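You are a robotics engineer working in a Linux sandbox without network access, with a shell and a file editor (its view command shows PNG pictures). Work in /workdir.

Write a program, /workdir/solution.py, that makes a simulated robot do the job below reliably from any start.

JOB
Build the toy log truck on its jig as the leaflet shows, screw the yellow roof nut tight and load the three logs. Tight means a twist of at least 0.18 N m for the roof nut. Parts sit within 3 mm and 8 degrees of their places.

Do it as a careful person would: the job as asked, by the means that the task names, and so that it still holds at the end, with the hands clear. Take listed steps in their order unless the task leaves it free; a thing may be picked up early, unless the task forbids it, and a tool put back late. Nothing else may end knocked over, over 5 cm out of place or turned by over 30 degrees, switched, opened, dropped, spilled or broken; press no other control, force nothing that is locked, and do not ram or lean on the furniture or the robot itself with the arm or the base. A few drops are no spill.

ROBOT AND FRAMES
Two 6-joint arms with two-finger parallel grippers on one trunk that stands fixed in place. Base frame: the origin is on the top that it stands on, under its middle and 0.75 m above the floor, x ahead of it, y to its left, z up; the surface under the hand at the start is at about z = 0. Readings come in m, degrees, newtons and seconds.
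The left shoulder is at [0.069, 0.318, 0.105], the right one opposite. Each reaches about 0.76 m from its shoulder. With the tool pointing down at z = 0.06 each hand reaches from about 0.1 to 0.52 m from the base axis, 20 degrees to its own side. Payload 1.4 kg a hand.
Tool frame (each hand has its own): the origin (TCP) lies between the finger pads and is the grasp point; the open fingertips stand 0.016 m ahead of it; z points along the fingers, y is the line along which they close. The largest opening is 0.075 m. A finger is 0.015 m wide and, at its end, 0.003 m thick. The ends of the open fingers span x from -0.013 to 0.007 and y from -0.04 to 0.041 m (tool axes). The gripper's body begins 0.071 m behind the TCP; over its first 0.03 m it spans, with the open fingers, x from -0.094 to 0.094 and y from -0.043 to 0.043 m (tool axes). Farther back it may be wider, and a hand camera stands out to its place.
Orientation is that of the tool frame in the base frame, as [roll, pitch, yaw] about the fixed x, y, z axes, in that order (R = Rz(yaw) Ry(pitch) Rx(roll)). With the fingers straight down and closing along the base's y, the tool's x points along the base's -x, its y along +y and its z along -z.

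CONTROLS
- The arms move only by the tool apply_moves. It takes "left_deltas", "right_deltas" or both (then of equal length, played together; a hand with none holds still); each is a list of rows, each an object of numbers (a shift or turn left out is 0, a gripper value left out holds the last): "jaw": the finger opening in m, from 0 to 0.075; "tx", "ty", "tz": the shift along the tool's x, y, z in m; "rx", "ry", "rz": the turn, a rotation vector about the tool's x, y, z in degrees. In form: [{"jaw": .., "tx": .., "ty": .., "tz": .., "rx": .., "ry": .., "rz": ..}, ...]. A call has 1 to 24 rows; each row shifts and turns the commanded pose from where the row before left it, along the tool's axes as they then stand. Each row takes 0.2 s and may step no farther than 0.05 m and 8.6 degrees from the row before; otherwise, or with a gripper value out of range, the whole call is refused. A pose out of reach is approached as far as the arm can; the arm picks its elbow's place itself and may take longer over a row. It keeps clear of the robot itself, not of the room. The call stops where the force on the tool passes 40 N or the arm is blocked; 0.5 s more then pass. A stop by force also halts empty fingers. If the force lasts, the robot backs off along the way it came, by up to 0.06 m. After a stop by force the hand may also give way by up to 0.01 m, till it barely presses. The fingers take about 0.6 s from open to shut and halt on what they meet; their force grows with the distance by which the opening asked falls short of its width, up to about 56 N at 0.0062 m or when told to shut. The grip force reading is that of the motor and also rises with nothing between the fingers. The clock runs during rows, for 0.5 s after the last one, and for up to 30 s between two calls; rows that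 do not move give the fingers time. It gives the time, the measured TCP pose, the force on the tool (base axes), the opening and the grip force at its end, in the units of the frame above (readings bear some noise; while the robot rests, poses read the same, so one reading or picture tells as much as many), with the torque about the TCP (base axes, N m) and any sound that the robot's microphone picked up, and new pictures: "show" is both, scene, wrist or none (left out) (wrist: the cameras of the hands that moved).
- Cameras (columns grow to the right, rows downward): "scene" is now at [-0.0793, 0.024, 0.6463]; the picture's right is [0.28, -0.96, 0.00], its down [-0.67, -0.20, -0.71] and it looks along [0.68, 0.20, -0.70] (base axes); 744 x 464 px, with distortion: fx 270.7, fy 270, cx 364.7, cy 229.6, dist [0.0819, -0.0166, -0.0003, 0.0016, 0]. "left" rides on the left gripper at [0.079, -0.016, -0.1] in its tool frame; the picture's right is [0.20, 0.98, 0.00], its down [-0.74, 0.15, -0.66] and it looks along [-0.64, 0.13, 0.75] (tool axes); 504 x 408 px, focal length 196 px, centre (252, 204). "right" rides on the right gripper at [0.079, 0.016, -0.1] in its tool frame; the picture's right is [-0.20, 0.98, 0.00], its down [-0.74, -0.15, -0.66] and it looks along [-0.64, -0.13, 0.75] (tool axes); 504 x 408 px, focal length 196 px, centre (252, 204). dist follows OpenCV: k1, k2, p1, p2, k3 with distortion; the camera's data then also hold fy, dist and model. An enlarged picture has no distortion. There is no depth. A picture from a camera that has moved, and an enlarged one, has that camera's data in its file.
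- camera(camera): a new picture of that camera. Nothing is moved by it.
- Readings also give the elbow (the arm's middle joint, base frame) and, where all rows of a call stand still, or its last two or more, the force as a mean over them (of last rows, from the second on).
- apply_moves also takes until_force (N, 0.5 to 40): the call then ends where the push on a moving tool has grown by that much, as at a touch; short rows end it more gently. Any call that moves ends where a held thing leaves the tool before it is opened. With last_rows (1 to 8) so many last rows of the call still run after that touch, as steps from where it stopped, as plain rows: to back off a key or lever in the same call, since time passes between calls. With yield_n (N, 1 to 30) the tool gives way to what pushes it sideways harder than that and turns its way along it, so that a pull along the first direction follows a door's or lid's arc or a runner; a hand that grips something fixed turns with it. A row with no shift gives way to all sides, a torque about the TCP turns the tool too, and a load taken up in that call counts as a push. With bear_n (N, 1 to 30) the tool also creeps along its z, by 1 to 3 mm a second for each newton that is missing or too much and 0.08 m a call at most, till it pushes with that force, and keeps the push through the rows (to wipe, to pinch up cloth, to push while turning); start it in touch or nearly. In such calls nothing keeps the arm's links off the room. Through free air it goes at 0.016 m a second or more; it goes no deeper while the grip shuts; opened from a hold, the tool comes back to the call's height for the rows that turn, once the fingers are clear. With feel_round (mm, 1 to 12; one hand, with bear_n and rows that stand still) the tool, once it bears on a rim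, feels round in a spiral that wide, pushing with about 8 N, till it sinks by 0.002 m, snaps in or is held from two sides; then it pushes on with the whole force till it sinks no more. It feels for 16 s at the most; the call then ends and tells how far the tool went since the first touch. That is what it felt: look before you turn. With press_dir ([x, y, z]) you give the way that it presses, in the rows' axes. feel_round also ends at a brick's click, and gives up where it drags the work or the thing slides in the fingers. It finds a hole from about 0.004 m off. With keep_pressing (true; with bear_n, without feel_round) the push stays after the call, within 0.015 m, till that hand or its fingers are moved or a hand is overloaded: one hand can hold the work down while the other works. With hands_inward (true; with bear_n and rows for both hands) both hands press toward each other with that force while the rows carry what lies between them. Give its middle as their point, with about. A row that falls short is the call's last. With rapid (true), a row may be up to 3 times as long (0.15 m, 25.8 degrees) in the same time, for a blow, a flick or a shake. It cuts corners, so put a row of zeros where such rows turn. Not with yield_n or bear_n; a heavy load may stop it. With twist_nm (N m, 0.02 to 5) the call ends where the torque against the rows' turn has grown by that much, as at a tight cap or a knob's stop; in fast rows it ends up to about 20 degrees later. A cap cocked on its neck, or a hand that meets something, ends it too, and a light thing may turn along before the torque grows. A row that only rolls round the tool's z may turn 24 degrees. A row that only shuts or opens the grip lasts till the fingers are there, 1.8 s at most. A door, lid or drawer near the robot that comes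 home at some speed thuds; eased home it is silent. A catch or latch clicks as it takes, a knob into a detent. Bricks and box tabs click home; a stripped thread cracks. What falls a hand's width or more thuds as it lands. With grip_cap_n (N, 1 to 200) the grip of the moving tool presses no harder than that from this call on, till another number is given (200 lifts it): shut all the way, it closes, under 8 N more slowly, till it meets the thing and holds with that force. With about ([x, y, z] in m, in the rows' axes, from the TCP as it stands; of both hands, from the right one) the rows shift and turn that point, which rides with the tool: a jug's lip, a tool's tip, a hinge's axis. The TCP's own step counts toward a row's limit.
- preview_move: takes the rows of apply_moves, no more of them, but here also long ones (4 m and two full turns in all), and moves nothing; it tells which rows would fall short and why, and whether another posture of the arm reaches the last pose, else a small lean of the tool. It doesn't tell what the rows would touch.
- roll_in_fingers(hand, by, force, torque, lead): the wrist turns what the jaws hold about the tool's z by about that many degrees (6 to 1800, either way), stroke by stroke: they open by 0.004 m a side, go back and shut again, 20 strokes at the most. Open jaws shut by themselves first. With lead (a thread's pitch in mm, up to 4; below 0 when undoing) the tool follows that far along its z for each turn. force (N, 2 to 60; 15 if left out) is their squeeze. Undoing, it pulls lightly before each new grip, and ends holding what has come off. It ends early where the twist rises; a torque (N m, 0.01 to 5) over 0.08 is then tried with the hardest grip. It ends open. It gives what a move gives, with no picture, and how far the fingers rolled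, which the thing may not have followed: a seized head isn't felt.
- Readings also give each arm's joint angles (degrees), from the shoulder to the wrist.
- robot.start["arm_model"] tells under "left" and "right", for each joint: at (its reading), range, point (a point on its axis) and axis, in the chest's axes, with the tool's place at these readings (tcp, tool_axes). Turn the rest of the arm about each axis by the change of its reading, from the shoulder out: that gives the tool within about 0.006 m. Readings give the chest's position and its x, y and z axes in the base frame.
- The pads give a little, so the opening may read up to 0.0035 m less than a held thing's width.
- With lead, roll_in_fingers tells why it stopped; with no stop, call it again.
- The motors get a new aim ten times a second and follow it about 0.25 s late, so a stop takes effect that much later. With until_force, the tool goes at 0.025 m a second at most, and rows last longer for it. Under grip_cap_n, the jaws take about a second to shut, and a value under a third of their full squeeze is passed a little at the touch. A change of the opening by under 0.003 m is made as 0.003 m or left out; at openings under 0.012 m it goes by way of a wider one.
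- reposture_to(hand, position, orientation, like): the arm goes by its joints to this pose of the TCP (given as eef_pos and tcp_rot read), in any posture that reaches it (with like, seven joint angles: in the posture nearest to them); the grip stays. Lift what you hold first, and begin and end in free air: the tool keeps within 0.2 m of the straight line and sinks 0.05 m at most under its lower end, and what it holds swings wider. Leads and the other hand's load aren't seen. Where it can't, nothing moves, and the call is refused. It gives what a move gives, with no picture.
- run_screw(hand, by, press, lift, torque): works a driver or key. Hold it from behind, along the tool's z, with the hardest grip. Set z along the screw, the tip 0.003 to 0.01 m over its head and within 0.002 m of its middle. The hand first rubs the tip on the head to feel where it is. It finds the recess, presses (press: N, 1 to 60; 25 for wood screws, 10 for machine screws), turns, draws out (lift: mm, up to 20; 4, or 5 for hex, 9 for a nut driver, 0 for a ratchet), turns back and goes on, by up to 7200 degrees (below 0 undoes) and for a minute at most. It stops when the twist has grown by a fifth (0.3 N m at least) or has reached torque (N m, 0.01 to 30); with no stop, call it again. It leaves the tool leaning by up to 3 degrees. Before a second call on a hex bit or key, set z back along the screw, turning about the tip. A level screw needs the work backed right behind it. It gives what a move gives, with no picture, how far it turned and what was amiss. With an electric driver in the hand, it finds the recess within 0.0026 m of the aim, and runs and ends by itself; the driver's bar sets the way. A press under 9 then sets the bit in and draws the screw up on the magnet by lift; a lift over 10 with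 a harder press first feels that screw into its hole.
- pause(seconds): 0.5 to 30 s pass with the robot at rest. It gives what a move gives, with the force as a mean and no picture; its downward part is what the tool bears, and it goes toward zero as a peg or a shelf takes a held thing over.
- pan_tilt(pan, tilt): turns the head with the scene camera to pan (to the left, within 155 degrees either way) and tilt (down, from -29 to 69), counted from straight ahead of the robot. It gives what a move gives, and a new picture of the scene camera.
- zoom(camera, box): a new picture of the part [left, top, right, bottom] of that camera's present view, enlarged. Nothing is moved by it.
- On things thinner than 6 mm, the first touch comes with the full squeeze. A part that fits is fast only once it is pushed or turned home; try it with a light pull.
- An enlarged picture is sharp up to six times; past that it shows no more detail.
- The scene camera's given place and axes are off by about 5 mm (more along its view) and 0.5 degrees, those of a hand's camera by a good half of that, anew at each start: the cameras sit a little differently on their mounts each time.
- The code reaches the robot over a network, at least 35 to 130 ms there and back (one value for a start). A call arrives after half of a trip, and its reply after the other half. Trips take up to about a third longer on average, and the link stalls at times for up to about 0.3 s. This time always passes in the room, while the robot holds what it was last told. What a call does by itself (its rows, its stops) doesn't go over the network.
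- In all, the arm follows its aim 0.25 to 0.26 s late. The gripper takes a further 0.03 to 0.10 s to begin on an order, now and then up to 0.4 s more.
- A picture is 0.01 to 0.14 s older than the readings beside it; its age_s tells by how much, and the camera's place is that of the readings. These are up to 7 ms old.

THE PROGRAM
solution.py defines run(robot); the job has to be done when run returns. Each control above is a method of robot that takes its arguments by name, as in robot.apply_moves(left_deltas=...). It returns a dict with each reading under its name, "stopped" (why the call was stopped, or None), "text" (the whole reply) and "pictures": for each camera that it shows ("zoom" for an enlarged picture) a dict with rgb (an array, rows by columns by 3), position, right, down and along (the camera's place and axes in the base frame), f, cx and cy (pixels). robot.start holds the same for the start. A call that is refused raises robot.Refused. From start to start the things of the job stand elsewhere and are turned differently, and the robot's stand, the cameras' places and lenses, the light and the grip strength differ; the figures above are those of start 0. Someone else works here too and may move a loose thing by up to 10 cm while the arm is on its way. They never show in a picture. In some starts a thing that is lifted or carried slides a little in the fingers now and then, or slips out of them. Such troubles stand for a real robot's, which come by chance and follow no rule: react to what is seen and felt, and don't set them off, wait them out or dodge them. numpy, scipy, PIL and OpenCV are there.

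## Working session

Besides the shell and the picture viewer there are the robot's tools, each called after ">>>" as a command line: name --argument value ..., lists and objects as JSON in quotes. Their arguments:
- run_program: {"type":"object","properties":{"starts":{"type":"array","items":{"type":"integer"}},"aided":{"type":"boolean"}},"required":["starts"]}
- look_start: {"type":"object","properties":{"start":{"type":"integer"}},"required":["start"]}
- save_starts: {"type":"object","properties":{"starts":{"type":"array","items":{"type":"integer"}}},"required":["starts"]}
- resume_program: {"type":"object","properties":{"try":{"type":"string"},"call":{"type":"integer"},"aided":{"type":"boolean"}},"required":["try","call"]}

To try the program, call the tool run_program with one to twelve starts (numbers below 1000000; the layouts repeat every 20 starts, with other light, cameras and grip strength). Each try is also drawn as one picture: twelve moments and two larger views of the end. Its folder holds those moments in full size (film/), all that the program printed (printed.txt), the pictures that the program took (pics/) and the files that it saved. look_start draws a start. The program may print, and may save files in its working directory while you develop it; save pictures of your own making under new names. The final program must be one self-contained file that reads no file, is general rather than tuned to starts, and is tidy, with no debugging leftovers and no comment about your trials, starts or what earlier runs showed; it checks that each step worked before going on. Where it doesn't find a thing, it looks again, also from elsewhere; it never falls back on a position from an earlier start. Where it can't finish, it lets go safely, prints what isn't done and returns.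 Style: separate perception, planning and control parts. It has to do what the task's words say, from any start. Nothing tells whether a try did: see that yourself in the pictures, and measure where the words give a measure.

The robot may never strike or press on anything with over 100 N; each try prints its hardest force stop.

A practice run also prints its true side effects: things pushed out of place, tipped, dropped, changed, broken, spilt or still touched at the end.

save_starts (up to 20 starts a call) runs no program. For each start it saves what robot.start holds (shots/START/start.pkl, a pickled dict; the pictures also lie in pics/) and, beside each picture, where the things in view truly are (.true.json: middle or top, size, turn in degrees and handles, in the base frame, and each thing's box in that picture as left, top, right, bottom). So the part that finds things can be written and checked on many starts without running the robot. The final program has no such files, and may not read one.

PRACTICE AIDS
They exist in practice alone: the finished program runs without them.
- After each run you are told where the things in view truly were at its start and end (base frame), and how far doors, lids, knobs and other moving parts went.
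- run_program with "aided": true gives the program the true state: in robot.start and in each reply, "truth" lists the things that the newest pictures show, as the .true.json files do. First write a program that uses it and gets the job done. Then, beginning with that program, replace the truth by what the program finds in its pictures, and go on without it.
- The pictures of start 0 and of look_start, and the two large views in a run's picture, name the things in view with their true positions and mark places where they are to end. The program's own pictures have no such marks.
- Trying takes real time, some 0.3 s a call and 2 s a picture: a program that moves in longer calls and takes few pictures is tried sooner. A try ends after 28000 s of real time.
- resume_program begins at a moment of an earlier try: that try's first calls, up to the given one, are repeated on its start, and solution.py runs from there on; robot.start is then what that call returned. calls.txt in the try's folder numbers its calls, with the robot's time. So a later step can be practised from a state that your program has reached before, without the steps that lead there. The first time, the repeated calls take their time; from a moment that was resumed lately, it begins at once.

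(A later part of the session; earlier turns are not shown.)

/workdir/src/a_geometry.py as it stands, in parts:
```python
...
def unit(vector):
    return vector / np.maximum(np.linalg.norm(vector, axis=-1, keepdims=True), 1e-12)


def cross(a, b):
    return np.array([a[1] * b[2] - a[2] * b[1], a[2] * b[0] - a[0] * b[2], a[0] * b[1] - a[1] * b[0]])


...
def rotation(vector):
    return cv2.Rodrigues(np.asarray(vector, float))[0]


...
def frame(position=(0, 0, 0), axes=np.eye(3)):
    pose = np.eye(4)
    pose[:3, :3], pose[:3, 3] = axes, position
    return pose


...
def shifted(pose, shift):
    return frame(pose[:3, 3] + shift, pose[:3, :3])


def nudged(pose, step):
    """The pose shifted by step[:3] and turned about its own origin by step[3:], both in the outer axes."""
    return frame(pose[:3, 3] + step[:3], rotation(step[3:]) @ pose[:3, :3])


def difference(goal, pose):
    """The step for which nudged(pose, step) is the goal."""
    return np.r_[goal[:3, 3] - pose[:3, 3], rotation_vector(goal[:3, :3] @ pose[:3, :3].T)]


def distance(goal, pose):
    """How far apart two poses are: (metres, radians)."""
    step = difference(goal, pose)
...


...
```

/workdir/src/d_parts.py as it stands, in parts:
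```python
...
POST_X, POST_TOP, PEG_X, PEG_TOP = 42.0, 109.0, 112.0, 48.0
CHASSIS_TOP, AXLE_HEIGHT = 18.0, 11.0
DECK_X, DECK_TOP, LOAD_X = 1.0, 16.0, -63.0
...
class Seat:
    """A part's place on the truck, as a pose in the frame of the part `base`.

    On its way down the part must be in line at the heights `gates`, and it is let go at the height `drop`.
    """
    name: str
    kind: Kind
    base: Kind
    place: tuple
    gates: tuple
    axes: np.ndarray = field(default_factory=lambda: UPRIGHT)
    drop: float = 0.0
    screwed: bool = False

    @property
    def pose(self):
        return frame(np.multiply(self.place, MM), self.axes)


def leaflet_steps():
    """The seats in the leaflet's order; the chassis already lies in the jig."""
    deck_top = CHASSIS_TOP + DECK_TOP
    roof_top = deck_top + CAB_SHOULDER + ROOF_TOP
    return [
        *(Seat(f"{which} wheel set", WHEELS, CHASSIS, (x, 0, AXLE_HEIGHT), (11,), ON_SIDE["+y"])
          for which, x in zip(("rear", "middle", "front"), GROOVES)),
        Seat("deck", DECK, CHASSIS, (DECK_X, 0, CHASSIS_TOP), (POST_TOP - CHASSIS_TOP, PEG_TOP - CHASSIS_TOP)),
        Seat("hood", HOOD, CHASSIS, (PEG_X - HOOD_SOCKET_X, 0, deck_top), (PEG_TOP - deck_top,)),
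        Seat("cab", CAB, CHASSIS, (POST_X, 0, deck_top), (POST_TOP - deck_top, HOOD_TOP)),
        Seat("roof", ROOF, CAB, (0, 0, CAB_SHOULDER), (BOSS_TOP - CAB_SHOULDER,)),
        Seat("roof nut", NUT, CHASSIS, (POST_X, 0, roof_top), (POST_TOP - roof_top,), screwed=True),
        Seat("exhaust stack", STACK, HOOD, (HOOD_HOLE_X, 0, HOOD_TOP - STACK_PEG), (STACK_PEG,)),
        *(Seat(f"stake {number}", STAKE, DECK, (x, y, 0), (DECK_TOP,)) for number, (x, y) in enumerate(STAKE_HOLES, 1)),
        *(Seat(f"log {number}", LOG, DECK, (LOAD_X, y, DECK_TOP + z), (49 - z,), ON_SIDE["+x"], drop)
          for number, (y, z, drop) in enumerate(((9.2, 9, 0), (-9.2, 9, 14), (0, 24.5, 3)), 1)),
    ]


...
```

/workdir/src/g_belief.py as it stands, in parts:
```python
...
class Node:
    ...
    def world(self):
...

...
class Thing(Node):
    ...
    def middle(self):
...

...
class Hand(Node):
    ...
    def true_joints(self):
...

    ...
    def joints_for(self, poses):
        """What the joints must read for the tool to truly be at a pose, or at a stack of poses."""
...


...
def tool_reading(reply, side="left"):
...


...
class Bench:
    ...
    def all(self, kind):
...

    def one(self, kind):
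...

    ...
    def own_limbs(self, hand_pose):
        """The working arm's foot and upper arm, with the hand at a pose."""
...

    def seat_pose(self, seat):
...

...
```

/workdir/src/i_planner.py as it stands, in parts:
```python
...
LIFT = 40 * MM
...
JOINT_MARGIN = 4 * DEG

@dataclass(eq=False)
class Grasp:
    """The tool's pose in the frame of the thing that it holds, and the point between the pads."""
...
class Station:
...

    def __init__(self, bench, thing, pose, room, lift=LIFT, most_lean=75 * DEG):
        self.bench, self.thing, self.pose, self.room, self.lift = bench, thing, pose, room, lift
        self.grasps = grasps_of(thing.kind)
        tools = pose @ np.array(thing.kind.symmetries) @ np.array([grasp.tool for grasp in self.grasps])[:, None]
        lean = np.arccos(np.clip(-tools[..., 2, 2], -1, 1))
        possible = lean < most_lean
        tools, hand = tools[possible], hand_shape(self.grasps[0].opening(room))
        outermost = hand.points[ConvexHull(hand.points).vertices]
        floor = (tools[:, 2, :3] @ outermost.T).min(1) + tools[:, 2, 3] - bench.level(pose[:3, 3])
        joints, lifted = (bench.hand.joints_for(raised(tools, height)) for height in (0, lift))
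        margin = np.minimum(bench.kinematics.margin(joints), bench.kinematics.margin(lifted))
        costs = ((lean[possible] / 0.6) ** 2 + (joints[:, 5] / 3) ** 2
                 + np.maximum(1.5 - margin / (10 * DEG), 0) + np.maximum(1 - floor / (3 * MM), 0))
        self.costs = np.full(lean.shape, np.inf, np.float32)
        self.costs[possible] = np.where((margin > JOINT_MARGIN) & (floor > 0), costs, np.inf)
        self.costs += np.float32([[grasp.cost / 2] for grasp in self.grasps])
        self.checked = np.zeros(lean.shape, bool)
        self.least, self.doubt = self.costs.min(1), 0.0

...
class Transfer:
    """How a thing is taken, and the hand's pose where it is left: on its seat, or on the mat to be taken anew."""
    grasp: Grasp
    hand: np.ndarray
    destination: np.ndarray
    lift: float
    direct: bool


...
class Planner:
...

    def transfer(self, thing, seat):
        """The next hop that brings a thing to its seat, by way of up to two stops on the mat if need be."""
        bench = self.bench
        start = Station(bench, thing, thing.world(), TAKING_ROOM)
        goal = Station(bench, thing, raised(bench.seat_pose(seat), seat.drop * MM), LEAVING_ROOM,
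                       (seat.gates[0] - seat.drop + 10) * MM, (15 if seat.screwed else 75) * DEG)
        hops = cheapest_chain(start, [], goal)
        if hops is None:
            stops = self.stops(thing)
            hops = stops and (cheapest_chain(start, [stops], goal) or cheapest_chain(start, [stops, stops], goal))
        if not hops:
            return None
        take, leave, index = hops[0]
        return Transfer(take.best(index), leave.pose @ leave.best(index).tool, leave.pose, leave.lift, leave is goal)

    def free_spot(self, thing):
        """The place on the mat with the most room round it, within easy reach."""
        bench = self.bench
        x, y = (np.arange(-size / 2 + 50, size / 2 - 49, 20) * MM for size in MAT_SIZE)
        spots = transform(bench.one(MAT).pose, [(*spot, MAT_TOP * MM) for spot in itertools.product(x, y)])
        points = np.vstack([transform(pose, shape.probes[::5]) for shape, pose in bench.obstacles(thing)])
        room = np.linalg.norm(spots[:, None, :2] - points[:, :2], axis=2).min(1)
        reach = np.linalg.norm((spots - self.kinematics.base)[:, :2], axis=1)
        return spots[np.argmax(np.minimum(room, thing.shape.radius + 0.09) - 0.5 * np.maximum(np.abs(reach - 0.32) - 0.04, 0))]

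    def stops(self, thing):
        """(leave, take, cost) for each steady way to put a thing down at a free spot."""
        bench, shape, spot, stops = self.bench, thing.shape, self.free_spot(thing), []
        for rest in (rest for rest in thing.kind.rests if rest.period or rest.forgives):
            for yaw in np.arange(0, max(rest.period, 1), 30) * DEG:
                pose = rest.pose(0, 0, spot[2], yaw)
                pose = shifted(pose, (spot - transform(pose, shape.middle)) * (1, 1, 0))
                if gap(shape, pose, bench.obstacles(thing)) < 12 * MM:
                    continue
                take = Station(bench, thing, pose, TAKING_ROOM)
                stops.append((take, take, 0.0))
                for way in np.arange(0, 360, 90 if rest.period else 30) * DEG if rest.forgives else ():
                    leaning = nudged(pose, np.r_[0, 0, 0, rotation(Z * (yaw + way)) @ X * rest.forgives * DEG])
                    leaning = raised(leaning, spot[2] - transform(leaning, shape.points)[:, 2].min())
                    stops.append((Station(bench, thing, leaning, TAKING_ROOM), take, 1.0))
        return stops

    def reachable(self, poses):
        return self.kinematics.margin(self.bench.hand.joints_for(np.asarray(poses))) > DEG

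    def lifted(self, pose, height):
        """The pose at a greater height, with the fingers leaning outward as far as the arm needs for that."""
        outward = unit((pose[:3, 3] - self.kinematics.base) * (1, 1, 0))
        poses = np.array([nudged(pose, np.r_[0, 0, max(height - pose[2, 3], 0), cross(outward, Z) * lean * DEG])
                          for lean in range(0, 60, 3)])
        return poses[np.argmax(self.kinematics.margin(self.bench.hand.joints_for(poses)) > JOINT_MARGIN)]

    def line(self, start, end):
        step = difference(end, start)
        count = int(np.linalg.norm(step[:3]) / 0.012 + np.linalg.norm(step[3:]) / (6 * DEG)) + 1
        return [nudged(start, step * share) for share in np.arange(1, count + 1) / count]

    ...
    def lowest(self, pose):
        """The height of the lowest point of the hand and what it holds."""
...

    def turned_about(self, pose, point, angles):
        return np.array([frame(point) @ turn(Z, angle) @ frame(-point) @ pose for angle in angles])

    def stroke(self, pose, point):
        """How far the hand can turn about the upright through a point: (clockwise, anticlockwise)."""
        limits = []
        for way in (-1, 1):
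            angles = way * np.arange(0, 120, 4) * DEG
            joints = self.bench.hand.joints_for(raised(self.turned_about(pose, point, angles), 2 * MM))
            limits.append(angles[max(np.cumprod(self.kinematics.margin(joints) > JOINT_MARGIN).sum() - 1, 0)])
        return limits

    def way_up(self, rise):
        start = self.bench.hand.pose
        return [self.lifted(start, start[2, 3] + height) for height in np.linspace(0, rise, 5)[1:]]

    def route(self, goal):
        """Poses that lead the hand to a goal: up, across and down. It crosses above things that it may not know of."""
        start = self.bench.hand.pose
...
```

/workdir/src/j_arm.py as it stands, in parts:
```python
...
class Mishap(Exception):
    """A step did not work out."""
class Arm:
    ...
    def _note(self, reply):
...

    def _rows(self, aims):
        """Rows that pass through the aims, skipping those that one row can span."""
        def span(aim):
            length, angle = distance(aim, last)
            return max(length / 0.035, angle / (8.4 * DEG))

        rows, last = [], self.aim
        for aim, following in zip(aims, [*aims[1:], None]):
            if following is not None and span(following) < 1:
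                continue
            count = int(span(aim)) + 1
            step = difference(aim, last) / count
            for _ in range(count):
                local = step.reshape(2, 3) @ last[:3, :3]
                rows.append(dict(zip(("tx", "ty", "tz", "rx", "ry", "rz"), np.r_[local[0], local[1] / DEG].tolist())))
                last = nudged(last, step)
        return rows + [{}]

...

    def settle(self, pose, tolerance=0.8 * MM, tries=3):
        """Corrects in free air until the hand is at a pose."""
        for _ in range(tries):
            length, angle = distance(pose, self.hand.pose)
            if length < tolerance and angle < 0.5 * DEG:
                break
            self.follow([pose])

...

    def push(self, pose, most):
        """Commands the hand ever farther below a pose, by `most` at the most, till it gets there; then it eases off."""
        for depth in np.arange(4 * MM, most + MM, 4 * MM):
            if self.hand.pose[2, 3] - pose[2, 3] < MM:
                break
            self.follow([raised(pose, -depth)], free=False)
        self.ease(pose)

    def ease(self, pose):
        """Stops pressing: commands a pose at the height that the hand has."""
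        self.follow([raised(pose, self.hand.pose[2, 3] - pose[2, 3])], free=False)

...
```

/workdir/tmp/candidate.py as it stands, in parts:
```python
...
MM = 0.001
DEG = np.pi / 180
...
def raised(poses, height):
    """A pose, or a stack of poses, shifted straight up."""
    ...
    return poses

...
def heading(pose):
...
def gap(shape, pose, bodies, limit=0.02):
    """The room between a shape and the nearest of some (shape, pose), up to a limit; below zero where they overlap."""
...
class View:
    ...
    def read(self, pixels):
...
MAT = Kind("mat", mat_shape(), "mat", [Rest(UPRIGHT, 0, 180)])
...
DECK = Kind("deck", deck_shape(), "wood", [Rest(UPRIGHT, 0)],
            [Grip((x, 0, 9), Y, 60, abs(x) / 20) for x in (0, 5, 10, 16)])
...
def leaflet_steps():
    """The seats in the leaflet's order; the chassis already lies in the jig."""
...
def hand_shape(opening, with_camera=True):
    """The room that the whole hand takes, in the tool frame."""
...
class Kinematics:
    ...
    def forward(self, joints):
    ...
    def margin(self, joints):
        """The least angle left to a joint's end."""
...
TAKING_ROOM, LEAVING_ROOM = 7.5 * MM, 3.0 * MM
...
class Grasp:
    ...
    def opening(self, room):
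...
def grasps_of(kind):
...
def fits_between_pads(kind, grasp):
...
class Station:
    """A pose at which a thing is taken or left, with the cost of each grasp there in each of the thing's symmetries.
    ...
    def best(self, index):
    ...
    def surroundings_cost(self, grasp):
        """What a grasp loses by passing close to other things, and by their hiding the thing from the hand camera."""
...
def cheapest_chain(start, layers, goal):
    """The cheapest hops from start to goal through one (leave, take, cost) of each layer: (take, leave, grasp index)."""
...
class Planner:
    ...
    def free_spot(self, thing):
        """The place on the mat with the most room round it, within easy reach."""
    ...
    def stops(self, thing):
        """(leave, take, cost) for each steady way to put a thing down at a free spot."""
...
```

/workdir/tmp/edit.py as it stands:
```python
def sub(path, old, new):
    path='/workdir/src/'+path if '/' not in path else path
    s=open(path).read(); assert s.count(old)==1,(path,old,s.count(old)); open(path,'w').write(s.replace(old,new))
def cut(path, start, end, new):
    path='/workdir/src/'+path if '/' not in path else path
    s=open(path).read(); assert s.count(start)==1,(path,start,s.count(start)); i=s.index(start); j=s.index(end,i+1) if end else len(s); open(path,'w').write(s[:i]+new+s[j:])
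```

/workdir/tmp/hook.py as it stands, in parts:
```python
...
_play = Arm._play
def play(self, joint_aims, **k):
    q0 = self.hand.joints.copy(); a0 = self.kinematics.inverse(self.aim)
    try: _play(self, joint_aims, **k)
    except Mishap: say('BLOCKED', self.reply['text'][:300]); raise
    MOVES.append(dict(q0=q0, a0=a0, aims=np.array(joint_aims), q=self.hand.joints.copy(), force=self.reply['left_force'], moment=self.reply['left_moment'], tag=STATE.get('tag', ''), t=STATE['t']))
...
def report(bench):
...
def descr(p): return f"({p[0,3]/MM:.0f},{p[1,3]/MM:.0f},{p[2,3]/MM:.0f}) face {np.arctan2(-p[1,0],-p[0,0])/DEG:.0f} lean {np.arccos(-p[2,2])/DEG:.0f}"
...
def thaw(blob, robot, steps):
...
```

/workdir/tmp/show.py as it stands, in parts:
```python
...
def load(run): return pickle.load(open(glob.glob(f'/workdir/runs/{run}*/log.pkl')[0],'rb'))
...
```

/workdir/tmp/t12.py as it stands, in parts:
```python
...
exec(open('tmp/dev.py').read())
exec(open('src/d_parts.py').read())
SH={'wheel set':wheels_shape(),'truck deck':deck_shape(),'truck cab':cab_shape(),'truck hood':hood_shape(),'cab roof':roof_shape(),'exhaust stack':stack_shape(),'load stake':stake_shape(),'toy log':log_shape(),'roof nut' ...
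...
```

```bash
cd /workdir; cat > tmp/state.py <<'EOF'
# offline: load a frozen state.  b = state('014_start4', call)
exec(open('/workdir/tmp/lib.py').read())
import os
_cwd=os.getcwd(); os.chdir('/workdir/tmp'); exec(open('/workdir/tmp/hook.py').read()); os.chdir(_cwd)
def say(*a): pass
_st=pickle.load(open('/workdir/shots/0/start.pkl','rb')); START0=base64.b64encode(zlib.compress(pickle.dumps(_st)))
class Fake: start=_st
STEPS=leaflet_steps()
def state(run,call): return thaw(open(glob.glob(f'/workdir/runs/{run}*/state_{call}.bin')[0],'rb').read(),Fake(),STEPS)
def seat_named(n): return next(s for s in STEPS if s.name.startswith(n))
EOF
ls runs/014_start4 | grep state; cat > tmp/t1.py <<'EOF'
exec(open('/workdir/tmp/state.py').read())
c=max(int(f.split('_')[-1][:-4]) for f in glob.glob('/workdir/runs/014_start4/state_*'))
b=state('014_start4',c); bench=b.bench; report=lambda: [print(t.kind.name,(t.middle()/MM).round(1),round(heading(t.world())/DEG)) for t in bench.things]; report()
t=bench.one(DECK); st=Station(bench,t,t.world(),TAKING_ROOM); print(np.isfinite(st.least).sum())
rows=[]
for i in np.flatnonzero(np.isfinite(st.least)):
    g=st.best(i); tool=t.world()@g.tool; hand=hand_shape(g.opening(TAKING_ROOM))
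    gs={o.kind.name:gap(hand,tool,[(o.shape,o.world())],8*MM) for o in bench.things if o.kind not in (MAT,DECK)}; gs['limb']=gap(hand,tool,bench.own_limbs(tool),8*MM)
    w=min(gs,key=gs.get); rows.append((gs[w]/MM,w,descr(tool),g.cost,fits_between_pads(DECK,st.grasps[i]),st.surroundings_cost(g)))
for r in sorted(rows,key=lambda r:-r[0])[:10]: print(r)
seat=seat_named('deck'); goal=Station(bench,t,bench.seat_pose(seat),LEAVING_ROOM,.101); print('goal',np.isfinite(goal.least).sum(), cheapest_chain(goal,[],goal))
print(b.planner.free_spot(t), len(b.planner.stops(t)))
EOF
python tmp/t1.py
```

```text
state_106.bin
state_152.bin
state_31.bin
state_69.bin
mat [360.8 326.6   5.5] -1
leaflet [638.  525.8 131. ] 0
chassis [352.  329.2  79.3] -91
jig [351.3 329.1  23.3] -91
stake rack [354.3  77.1  17.3] -1
cab [434.1 437.6  43.6] 66
deck [389.2 627.7  20. ] -91
wheel set [353.5 422.2  35.7] 164
hood [484.3 626.7  26. ] -90
roof [499.1 711.5  19.2] 5
roof nut [244.5 298.5  21.7] 5
exhaust stack [457.4 -56.3  33. ] 0
stake [253.2  78.1  39. ] 0
stake [303.1  77.5  39. ] 1
stake [402.3  76.5  39. ] -2
stake [350.7  76.8  39. ] 0
log [270.5 -34.1  19.9] 176
log [341.9 -35.4  20. ] -96
log [410.9 -35.6  19.9] -95
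wheel set [351.9 362.3  35.6] -93
wheel set [349.4 237.7  35.8] 91
124
(8.0, 'leaflet', '(389,625,29) face 89 lean 15', 0.3, np.True_, np.float64(0.0))
(8.0, 'leaflet', '(389,626,29) face 89 lean 12', 0.3, np.True_, np.float64(0.0))
(8.0, 'leaflet', '(389,626,29) face 89 lean 9', 0.3, np.True_, np.float64(0.0))
(8.0, 'leaflet', '(389,622,29) face 89 lean 33', 0.8, np.True_, np.float64(0.0))
(8.0, 'leaflet', '(389,622,30) face 89 lean 30', 0.8, np.True_, np.float64(0.0))
(8.0, 'leaflet', '(389,623,30) face 89 lean 27', 0.8, np.True_, np.float64(0.0))
(8.0, 'leaflet', '(389,623,30) face 89 lean 24', 0.8, np.True_, np.float64(0.0))
(8.0, 'leaflet', '(389,624,30) face 89 lean 21', 0.8, np.True_, np.float64(0.0))
(8.0, 'leaflet', '(389,624,31) face 89 lean 18', 0.8, np.True_, np.float64(0.0))
(8.0, 'leaflet', '(389,625,31) face 89 lean 15', 0.8, np.True_, np.float64(0.0))
goal 3 None
[0.24 0.66 0.01] 12
```

```bash
cd /workdir; cat > tmp/t1.py <<'EOF'
exec(open('/workdir/tmp/state.py').read())
b=state('014_start4',152); bench=b.bench
t=bench.one(DECK); seat=seat_named('deck'); P0=bench.seat_pose(seat)
print('errors',(bench.hand.true_joints()-bench.hand.joints)/DEG, bench.kinematics.limits.T/DEG)
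for g in grasps_of(DECK):
    tool=P0@g.tool; lean=np.arccos(-tool[2,2])/DEG
    if lean>31 or abs(g.point[0]-.016)>.012 or g.cost>1.3: continue
    q0,q1=(bench.hand.joints_for(raised(tool,h)) for h in (0,.101))
    if not fits_between_pads(DECK,g): continue
    hand=hand_shape(g.opening(LEAVING_ROOM))
    gs={o.kind.name+str(i):gap(hand,tool,[(o.shape,o.world())],8*MM) for i,o in enumerate(bench.things) if o.kind not in (MAT,DECK)}; w=min(gs,key=gs.get)
    if gs[w]>-1*MM: print(descr(tool),f'{tool[2,0]:.2f}',g.point[0],g.cost,f'{gs[w]/MM:.1f}',w,(q1/DEG).round(0),f'{bench.kinematics.margin(q0)/DEG:.1f} {bench.kinematics.margin(q1)/DEG:.1f}')
EOF
python tmp/t1.py | head -70
```

```text
errors [ 0.75  0.04 -0.38 -1.88 -0.42 -0.34] [[-148.  -88.    2.  -88.    2. -118.]
 [ 173.  118.  175.   88.  178.  118.]]
(352,323,54) face 89 lean 1 0.00 0.005 0.25 0.7 wheel set19 [-14.   7.  91.  85.  91.  77.] 25.8 2.9
(352,323,54) face 89 lean 3 0.05 0.005 0.25 -0.1 wheel set19 [-15.   7.  91.  85.  88.  75.] 25.5 2.6
(352,323,54) face 89 lean 15 -0.26 0.005 0.25 0.2 chassis2 [ -5.   5.  92.  85. 105.  85.] 26.1 3.1
(352,323,54) face 89 lean 12 -0.21 0.005 0.25 0.6 jig3 [ -7.   5.  91.  85. 102.  83.] 26.2 3.3
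(352,323,54) face 89 lean 9 -0.16 0.005 0.25 0.9 jig3 [-9.  5. 91. 85. 99. 82.] 26.3 3.3
(352,323,54) face 89 lean 6 -0.10 0.005 0.25 1.2 jig3 [-10.   6.  91.  85.  96.  80.] 26.2 3.2
(352,323,54) face 89 lean 3 -0.05 0.005 0.25 1.5 wheel set19 [-12.   6.  91.  85.  93.  78.] 26.0 3.1
(352,323,58) face 89 lean 1 0.00 0.005 0.35 3.5 wheel set19 [-14.   7.  90.  86.  91.  77.] 24.9 2.0
(352,323,58) face 89 lean 3 0.05 0.005 0.35 2.6 wheel set19 [-15.   8.  90.  86.  88.  75.] 24.6 1.7
(352,324,58) face 89 lean 6 0.10 0.005 0.35 1.7 wheel set19 [-17.   8.  90.  87.  85.  73.] 24.2 1.3
(352,324,58) face 89 lean 9 0.16 0.005 0.35 0.7 wheel set19 [-18.   9.  89.  87.  82.  72.] 23.7 0.9
(352,324,58) face 89 lean 12 0.21 0.005 0.35 -0.5 wheel set19 [-20.  10.  89.  88.  79.  70.] 23.1 0.4
(352,322,58) face 89 lean 15 -0.26 0.005 0.35 0.2 chassis2 [ -5.   5.  91.  86. 105.  85.] 25.2 2.2
(352,322,58) face 89 lean 12 -0.21 0.005 0.35 4.3 jig3 [ -7.   5.  90.  86. 102.  84.] 25.3 2.3
(352,322,58) face 89 lean 9 -0.16 0.005 0.35 4.8 jig3 [-8.  6. 90. 86. 99. 82.] 25.3 2.4
(352,323,58) face 89 lean 6 -0.10 0.005 0.35 4.9 wheel set19 [-10.   6.  90.  86.  96.  80.] 25.3 2.3
(352,323,58) face 89 lean 3 -0.05 0.005 0.35 4.2 wheel set19 [-12.   6.  90.  86.  93.  78.] 25.1 2.2
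(352,323,61) face 89 lean 1 0.00 0.005 0.55 4.9 chassis2 [-14.   7.  89.  87.  91.  77.] 24.2 1.3
(352,324,61) face 89 lean 3 0.05 0.005 0.55 4.7 wheel set19 [-15.   8.  89.  87.  88.  75.] 23.9 1.0
(352,324,61) face 89 lean 6 0.10 0.005 0.55 3.8 wheel set19 [-17.   8.  89.  87.  85.  73.] 23.5 0.6
(352,325,61) face 89 lean 9 0.16 0.005 0.55 2.7 wheel set19 [-18.   9.  89.  88.  82.  72.] 23.0 0.2
(352,325,61) face 89 lean 12 0.21 0.005 0.55 1.5 wheel set19 [-20.  10.  88.  88.  79.  70.] 22.4 -0.3
(352,325,60) face 89 lean 15 0.26 0.005 0.55 0.3 wheel set19 [-21.  11.  88.  89.  77.  68.] 21.8 -0.9
(352,321,60) face 89 lean 15 -0.26 0.005 0.55 0.2 chassis2 [ -5.   5.  90.  87. 105.  86.] 24.5 1.5
(352,321,61) face 89 lean 12 -0.21 0.005 0.55 4.7 chassis2 [ -6.   5.  90.  86. 102.  84.] 24.6 1.6
(352,322,61) face 89 lean 9 -0.16 0.005 0.55 4.9 chassis2 [-8.  6. 90. 86. 99. 82.] 24.7 1.7
(352,322,61) face 89 lean 6 -0.10 0.005 0.55 4.9 chassis2 [-10.   6.  89.  86.  96.  80.] 24.6 1.6
(352,323,61) face 89 lean 3 -0.05 0.005 0.55 4.9 chassis2 [-12.   6.  89.  87.  93.  78.] 24.5 1.5
(352,323,63) face 89 lean 1 0.00 0.005 1.05 6.0 chassis2 [-14.   7.  89.  87.  91.  77.] 23.8 0.8
(352,324,63) face 89 lean 3 0.05 0.005 1.05 5.6 chassis2 [-15.   8.  88.  87.  88.  75.] 23.4 0.5
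(352,324,63) face 89 lean 6 0.10 0.005 1.05 5.1 chassis2 [-17.   8.  88.  88.  85.  73.] 23.0 0.2
(352,325,63) face 89 lean 9 0.16 0.005 1.05 4.1 wheel set19 [-18.   9.  88.  88.  82.  72.] 22.5 -0.3
(352,325,63) face 89 lean 12 0.21 0.005 1.05 2.9 wheel set19 [-20.  10.  88.  89.  79.  70.] 22.0 -0.8
(352,326,62) face 89 lean 15 0.26 0.005 1.05 1.7 wheel set19 [-21.  11.  88.  89.  77.  68.] 21.3 -1.4
(352,327,62) face 89 lean 18 0.31 0.005 1.05 0.3 wheel set19 [-23.  12.  88.  90.  74.  67.] 20.6 -2.0
(352,320,62) face 89 lean 15 -0.26 0.005 1.05 0.2 chassis2 [ -5.   5.  89.  87. 105.  86.] 24.0 1.0
(352,321,63) face 89 lean 12 -0.21 0.005 1.05 4.7 chassis2 [ -6.   5.  89.  87. 102.  84.] 24.2 1.1
(352,321,63) face 89 lean 9 -0.16 0.005 1.05 4.9 chassis2 [-8.  6. 89. 87. 99. 82.] 24.2 1.2
(352,322,63) face 89 lean 6 -0.10 0.005 1.05 4.9 chassis2 [-10.   6.  89.  87.  96.  80.] 24.1 1.1
(352,323,63) face 89 lean 3 -0.05 0.005 1.05 5.5 chassis2 [-12.   7.  89.  87.  93.  79.] 24.0 1.0
(352,324,54) face -90 lean 30 -0.50 0.005 0.25 0.4 jig3 [ -14.    9.   89.   93.   61. -106.] 12.4 -5.0
(352,324,54) face -90 lean 27 -0.45 0.005 0.25 0.7 jig3 [ -12.    8.   89.   92.   64. -103.] 14.6 -3.7
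(352,324,54) face -90 lean 24 -0.41 0.005 0.25 1.0 jig3 [ -11.    8.   89.   91.   67. -101.] 16.7 -2.6
(352,324,54) face -90 lean 21 -0.36 0.005 0.25 1.1 jig3 [ -9.   7.  90.  90.  70. -99.] 18.8 -1.5
(352,324,54) face -91 lean 18 -0.31 0.005 0.25 -0.6 chassis2 [ -7.   6.  90.  89.  73. -97.] 20.8 -0.6
(352,326,57) face -90 lean 30 -0.50 0.005 0.35 3.3 jig3 [ -14.    9.   87.   94.   62. -106.] 11.9 -6.1
(352,326,57) face -90 lean 27 -0.45 0.005 0.35 3.6 jig3 [ -13.    9.   88.   93.   64. -104.] 14.2 -4.8
(352,326,57) face -90 lean 24 -0.41 0.005 0.35 4.2 jig3 [ -11.    8.   88.   92.   67. -102.] 16.4 -3.6
(352,325,57) face -90 lean 21 -0.36 0.005 0.35 4.9 jig3 [ -9.   7.  89.  90.  70. -99.] 18.5 -2.5
(352,325,57) face -91 lean 18 -0.31 0.005 0.35 3.4 chassis2 [ -7.   6.  89.  90.  73. -97.] 20.5 -1.5
(352,325,58) face -91 lean 15 -0.26 0.005 0.35 0.5 chassis2 [ -6.   6.  90.  89.  76. -95.] 22.3 -0.7
(352,328,60) face -90 lean 30 -0.50 0.005 0.55 4.9 chassis2 [ -15.   10.   87.   95.   62. -106.] 11.6 -6.8
(352,327,60) face -90 lean 27 -0.45 0.005 0.55 4.9 chassis2 [ -13.    9.   87.   94.   64. -104.] 13.9 -5.5
(352,327,60) face -90 lean 24 -0.41 0.005 0.55 4.9 chassis2 [ -11.    8.   87.   92.   67. -102.] 16.2 -4.3
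(352,326,60) face -90 lean 21 -0.36 0.005 0.55 4.9 chassis2 [  -9.    7.   88.   91.   70. -100.] 18.3 -3.2
(352,326,60) face -91 lean 18 -0.31 0.005 0.55 4.9 chassis2 [ -8.   7.  88.  90.  73. -98.] 20.4 -2.3
(352,325,60) face -91 lean 15 -0.26 0.005 0.55 3.5 chassis2 [ -6.   6.  89.  89.  76. -96.] 21.6 -1.4
(352,325,61) face -91 lean 12 -0.21 0.005 0.55 0.8 chassis2 [ -4.   6.  89.  89.  78. -94.] 22.4 -0.6
(352,329,61) face -90 lean 30 -0.50 0.005 1.05 4.9 chassis2 [ -15.   10.   86.   95.   62. -107.] 11.4 -7.4
(352,328,62) face -90 lean 27 -0.45 0.005 1.05 4.9 chassis2 [ -13.    9.   86.   94.   64. -104.] 13.8 -6.0
(352,328,62) face -90 lean 24 -0.41 0.005 1.05 4.9 chassis2 [ -11.    8.   87.   93.   67. -102.] 16.0 -4.8
(352,327,62) face -90 lean 21 -0.36 0.005 1.05 4.9 chassis2 [ -10.    7.   87.   92.   70. -100.] 18.1 -3.7
(352,327,62) face -91 lean 18 -0.31 0.005 1.05 4.9 chassis2 [ -8.   7.  88.  91.  73. -98.] 20.2 -2.8
(352,326,62) face -91 lean 15 -0.26 0.005 1.05 4.9 chassis2 [ -6.   6.  88.  90.  76. -96.] 21.1 -1.9
(352,325,63) face -91 lean 12 -0.21 0.005 1.05 2.8 chassis2 [ -4.   6.  89.  89.  78. -94.] 21.9 -1.1
(352,325,63) face -91 lean 9 -0.16 0.005 1.05 0.3 chassis2 [ -2.   6.  89.  88.  81. -92.] 22.6 -0.4
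(352,318,54) face 89 lean 1 0.00 0.01 0.5 2.0 jig3 [-13.   7.  91.  85.  91.  78.] 25.8 2.9
(352,318,54) face 89 lean 3 0.05 0.01 0.5 1.8 jig3 [-14.   7.  91.  85.  88.  76.] 25.6 2.7Traceback (most recent call last):
  File "/workdir/tmp/t1.py", line 12, in <module>
    if gs[w]>-1*MM: print(descr(tool),f'{tool[2,0]:.2f}',g.point[0],g.cost,f'{gs[w]/MM:.1f}',w,(q1/DEG).round(0),f'{bench.kinematics.margin(q0)/DEG:.1f} {bench.kinematics.margin(q1)/DEG:.1f}')
                    ~~~~~^^^^^^^^^^^^^^^^^^^^^^^^^^^^^^^^^^^^^^^^^^^^^^^^^^^^^^^^^^^^^^^^^^^^^^^^^^^^^^^^^^^^^^^^^^^^^^^^^^^^^^^^^^^^^^^^^^^^^^^^^^^^^^^^^^^^^^^^^^^^^^^^^^^^^^^^^^^^^^^^^^^^^^^
BrokenPipeError: [Errno 32] Broken pipe
```

```bash
cd /workdir; cat > tmp/e1.py <<'EOF'
exec(open('/workdir/tmp/edit.py').read())
# ---- parts
sub('d_parts.py','''    On its way down the part must be in line at the heights `gates`, and it is let go at the height `drop`.
    """''','''    On its way down the part must be in line at the heights `gates`, and it is let go at the height `drop`.
    Its point `lead` is the one that is held up if it misses.
    """''')
sub('d_parts.py','''    drop: float = 0.0
    screwed: bool = False
''','''    drop: float = 0.0
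    lead: tuple = (0, 0, 0)
    screwed: bool = False
''')
sub('d_parts.py','''(POST_TOP - CHASSIS_TOP, PEG_TOP - CHASSIS_TOP)),''','''(POST_TOP - CHASSIS_TOP, PEG_TOP - CHASSIS_TOP),
             lead=(PEG_X - DECK_X, 0, 0)),''')
# ---- planner
sub('i_planner.py','''    def __init__(self, bench, thing, pose, room, lift=LIFT, most_lean=75 * DEG):
        self.bench, self.thing, self.pose, self.room, self.lift = bench, thing, pose, room, lift
        self.grasps = grasps_of(thing.kind)
''','''    def __init__(self, bench, thing, grasps, pose, room=TAKING_ROOM, lift=LIFT, most_lean=75 * DEG):
        self.bench, self.thing, self.grasps, self.pose, self.room, self.lift = bench, thing, grasps, pose, room, lift
''')
sub('i_planner.py','''for height in (0, lift))
''','''for height in (0, 0.75 * lift))
''')
sub('i_planner.py','''@dataclass
class Transfer:''','''class InHand:
    """Stands for the station of a thing that is already held, by the first of the grasps."""

    def __init__(self, grasps):
        self.grasps, self.least = grasps, np.r_[0, np.full(len(grasps) - 1, np.inf)]

    def best(self, index):
        return self.grasps[index]

    def confirm(self, _):
        return True


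@dataclass
class Transfer:''')
sub('i_planner.py','''    destination: np.ndarray
    lift: float
''','''    destination: np.ndarray
''')
cut('i_planner.py','    def transfer(self, thing, seat):','    def free_spot','''    def transfer(self, thing, seat, held_by=None):
        """The next hop that brings a thing to its seat, by way of up to two stops on the mat if need be."""
        bench, grasps = self.bench, ([held_by] if held_by else []) + grasps_of(thing.kind)
        start = InHand(grasps) if held_by else Station(bench, thing, grasps, thing.world())
        goal = Station(bench, thing, grasps, raised(bench.seat_pose(seat), seat.drop * MM), LEAVING_ROOM,
                       (seat.gates[0] - seat.drop + 10) * MM, (15 if seat.screwed else 75) * DEG)
        hops = cheapest_chain(start, [], goal)
        if hops is None:
            stops = self.stops(thing, grasps)
            hops = stops and (cheapest_chain(start, [stops], goal) or cheapest_chain(start, [stops, stops], goal))
        if not hops:
            return None
        take, leave, index = hops[0]
        return Transfer(take.best(index), leave.pose @ leave.best(index).tool, leave.pose, leave is goal)

    def setting_down(self, thing, grasp):
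        """A way to be rid of a held thing at a free spot: in a steady rest if there is one, else as it hangs."""
        hops = cheapest_chain(InHand([grasp]), [self.stops(thing, [grasp])], InHand([grasp]))
        if hops:
            return Transfer(grasp, hops[0][1].pose @ hops[0][1].best(0).tool, hops[0][1].pose, False)
        spot, hand = self.free_spot(thing), self.bench.hand.pose
        hand = shifted(hand, np.r_[spot[:2] - thing.middle()[:2], spot[2] - self.lowest(hand)])
        return Transfer(grasp, hand, hand @ thing.pose, False)

''')
sub('i_planner.py','def stops(self, thing):','def stops(self, thing, grasps):')
sub('i_planner.py','take = Station(bench, thing, pose, TAKING_ROOM)','take = Station(bench, thing, grasps, pose)')
sub('i_planner.py','Station(bench, thing, leaning, TAKING_ROOM)','Station(bench, thing, grasps, leaning)')
cut('i_planner.py','    def lifted(self, pose, height):','    def line(self','''    def leaned(self, pose, pivot, margin):
        """The pose with the fingers leaning outward, about a point, as far as the joints need to keep a margin."""
        axis = cross(unit((pose[:3, 3] - self.kinematics.base) * (1, 1, 0)), Z)
        poses = np.array([turned_about(pose, pivot, axis * lean * DEG) for lean in (*range(9), *range(9, 60, 3))])
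        return poses[np.argmax(self.kinematics.margin(self.bench.hand.joints_for(poses)) > margin)]

    def lifted(self, pose, height):
        """The pose at a height, unless it is higher already."""
        pose = raised(pose, max(height - pose[2, 3], 0))
        return self.leaned(pose, pose[:3, 3], JOINT_MARGIN)

''')
cut('i_planner.py','    def turned_about(self, pose, point, angles):','    def way_up','''    def stroke(self, pose, point):
        """The angles, rising, by which the hand can turn from a pose about the upright through a point."""
        halves = []
        for way in (-1, 1):
            angles = way * np.arange(0, 120, 4) * DEG
            poses = np.array([turned_about(raised(pose, 8 * MM), point, Z * angle) for angle in angles])
            halves.append(angles[np.cumprod(self.reachable(poses, JOINT_MARGIN)) > 0])
        return np.r_[halves[0][::-1], halves[1][1:]]

''')
sub('i_planner.py','''    def reachable(self, poses):
        return self.kinematics.margin(self.bench.hand.joints_for(np.asarray(poses))) > DEG
''','''    def reachable(self, poses, margin=DEG):
        return self.kinematics.margin(self.bench.hand.joints_for(np.asarray(poses))) > margin
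''')
sub('i_planner.py','''poses[np.argmax(self.kinematics.margin(self.bench.hand.joints_for(poses)) > margin)]''','''poses[np.argmax(self.reachable(poses, margin))]''')
sub('i_planner.py','''        start = self.bench.hand.pose
        unknown =''','''        start = self.bench.hand.pose
        step = difference(goal, start)
        if np.linalg.norm(step[:2]) < 10 * MM and np.linalg.norm(step[3:]) < 12 * DEG:
            return self.line(start, goal)
        unknown =''')
sub('a_geometry.py','''def difference(goal, pose):''','''def turned_about(pose, point, vector):
    """The pose turned about a point by a rotation vector."""
    return frame(point, rotation(vector)) @ frame(-point) @ pose


def difference(goal, pose):''')
# ---- arm
cut('j_arm.py','    def _rows(self, aims):','    def settle(self','''    def _rows(self, aims, smooth):
        """Rows that pass through the aims; if `smooth`, those that one row can span are skipped."""
        def span(aim):
            length, angle = distance(aim, last)
            return max(length / 0.035, angle / (8.4 * DEG))

        rows, last = [], self.aim
        for aim, following in zip(aims, [*aims[1:], None]):
            if smooth and following is not None and span(following) < 1:
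                continue
            count = int(span(aim)) + 1
            step = difference(aim, last) / count
            for _ in range(count):
                local = step.reshape(2, 3) @ last[:3, :3]
                rows.append(dict(zip(("tx", "ty", "tz", "rx", "ry", "rz"), np.r_[local[0], local[1] / DEG].tolist())))
                last = nudged(last, step)
        return rows + [{}]

    def _play(self, joint_aims, smooth, **options):
        """Commands the joints through a series of angles. Any stop but one by a twist that was asked for is a mishap."""
        if not np.isfinite(joint_aims).all():
            raise Mishap("a pose is out of reach")
        aims = [self.kinematics.forward(joints) for joints in joint_aims]
        rows = self._rows(aims, smooth)
        for first in range(0, len(rows), 24):
            self._note(self.robot.apply_moves(left_deltas=rows[first:first + 24], **options))
            if self.reply["stopped"] or "out of reach" in self.reply["text"]:
                self.aim = tool_reading(self.reply)
                if "torque" in (self.reply["stopped"] or ""):
                    return
                raise Mishap(f"the arm was stopped ({self.reply['stopped'] or 'out of reach'})")
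        self.aim = aims[-1]

    def follow(self, poses, free=True, smooth=True, **options):
        """Moves through true hand poses in one go, learning the droop if in free air: the step still missing."""
        joints = np.array([self.hand.joints, *(self.hand.joints_for(pose) for pose in poses)])
        aims = joints[1:] + self.droop
        aims[-1] += self.FRICTION * np.tanh((joints[-1] - joints[-2]) / (0.2 * DEG))
        self._play(aims, smooth, **options)
        if free:
            trust = min(0.25 + np.abs(joints[-1] - joints[0]).max() / (30 * DEG), 0.75)
            self.droop += trust * np.clip(joints[-1] - self.hand.joints, -DEG / 2, DEG / 2)
        return difference(poses[-1], self.hand.pose)

''')
cut('j_arm.py','    def push(self, pose, most):','    def ease(self','''    def wiggle(self, pose, sway):
        """Comes down onto a pose while circling and twisting a little, which eases a part over the bevel of its hole."""
        poses, start = [], difference(self.hand.pose, pose)
        for share in np.linspace(0, 1, 24)[1:]:
            phase, size = 6 * np.pi * share, sway * min(1, 6 * share, 6 * (1 - share))
            circling = np.array([np.cos(phase), np.sin(phase), 0, 0, 0, 8 * np.sin(phase * 2 / 3)])
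            poses.append(nudged(pose, start * max(1 - share / 0.7, 0) + size * circling))
        self.follow(poses, free=False, smooth=False)

''')
sub('tmp/hook.py' if False else '/workdir/tmp/hook.py','def play(self, joint_aims, **k):','def play(self, joint_aims, smooth, **k):')
sub('/workdir/tmp/hook.py','try: _play(self, joint_aims, **k)','try: _play(self, joint_aims, smooth, **k)')
sub('/workdir/tmp/hook.py',"say('BLOCKED', self.reply['text'][:300])","say('BLOCKED', self.reply['stopped'], self.reply['text'][-300:])")
EOF
python tmp/e1.py
```

```text
(no output)
```

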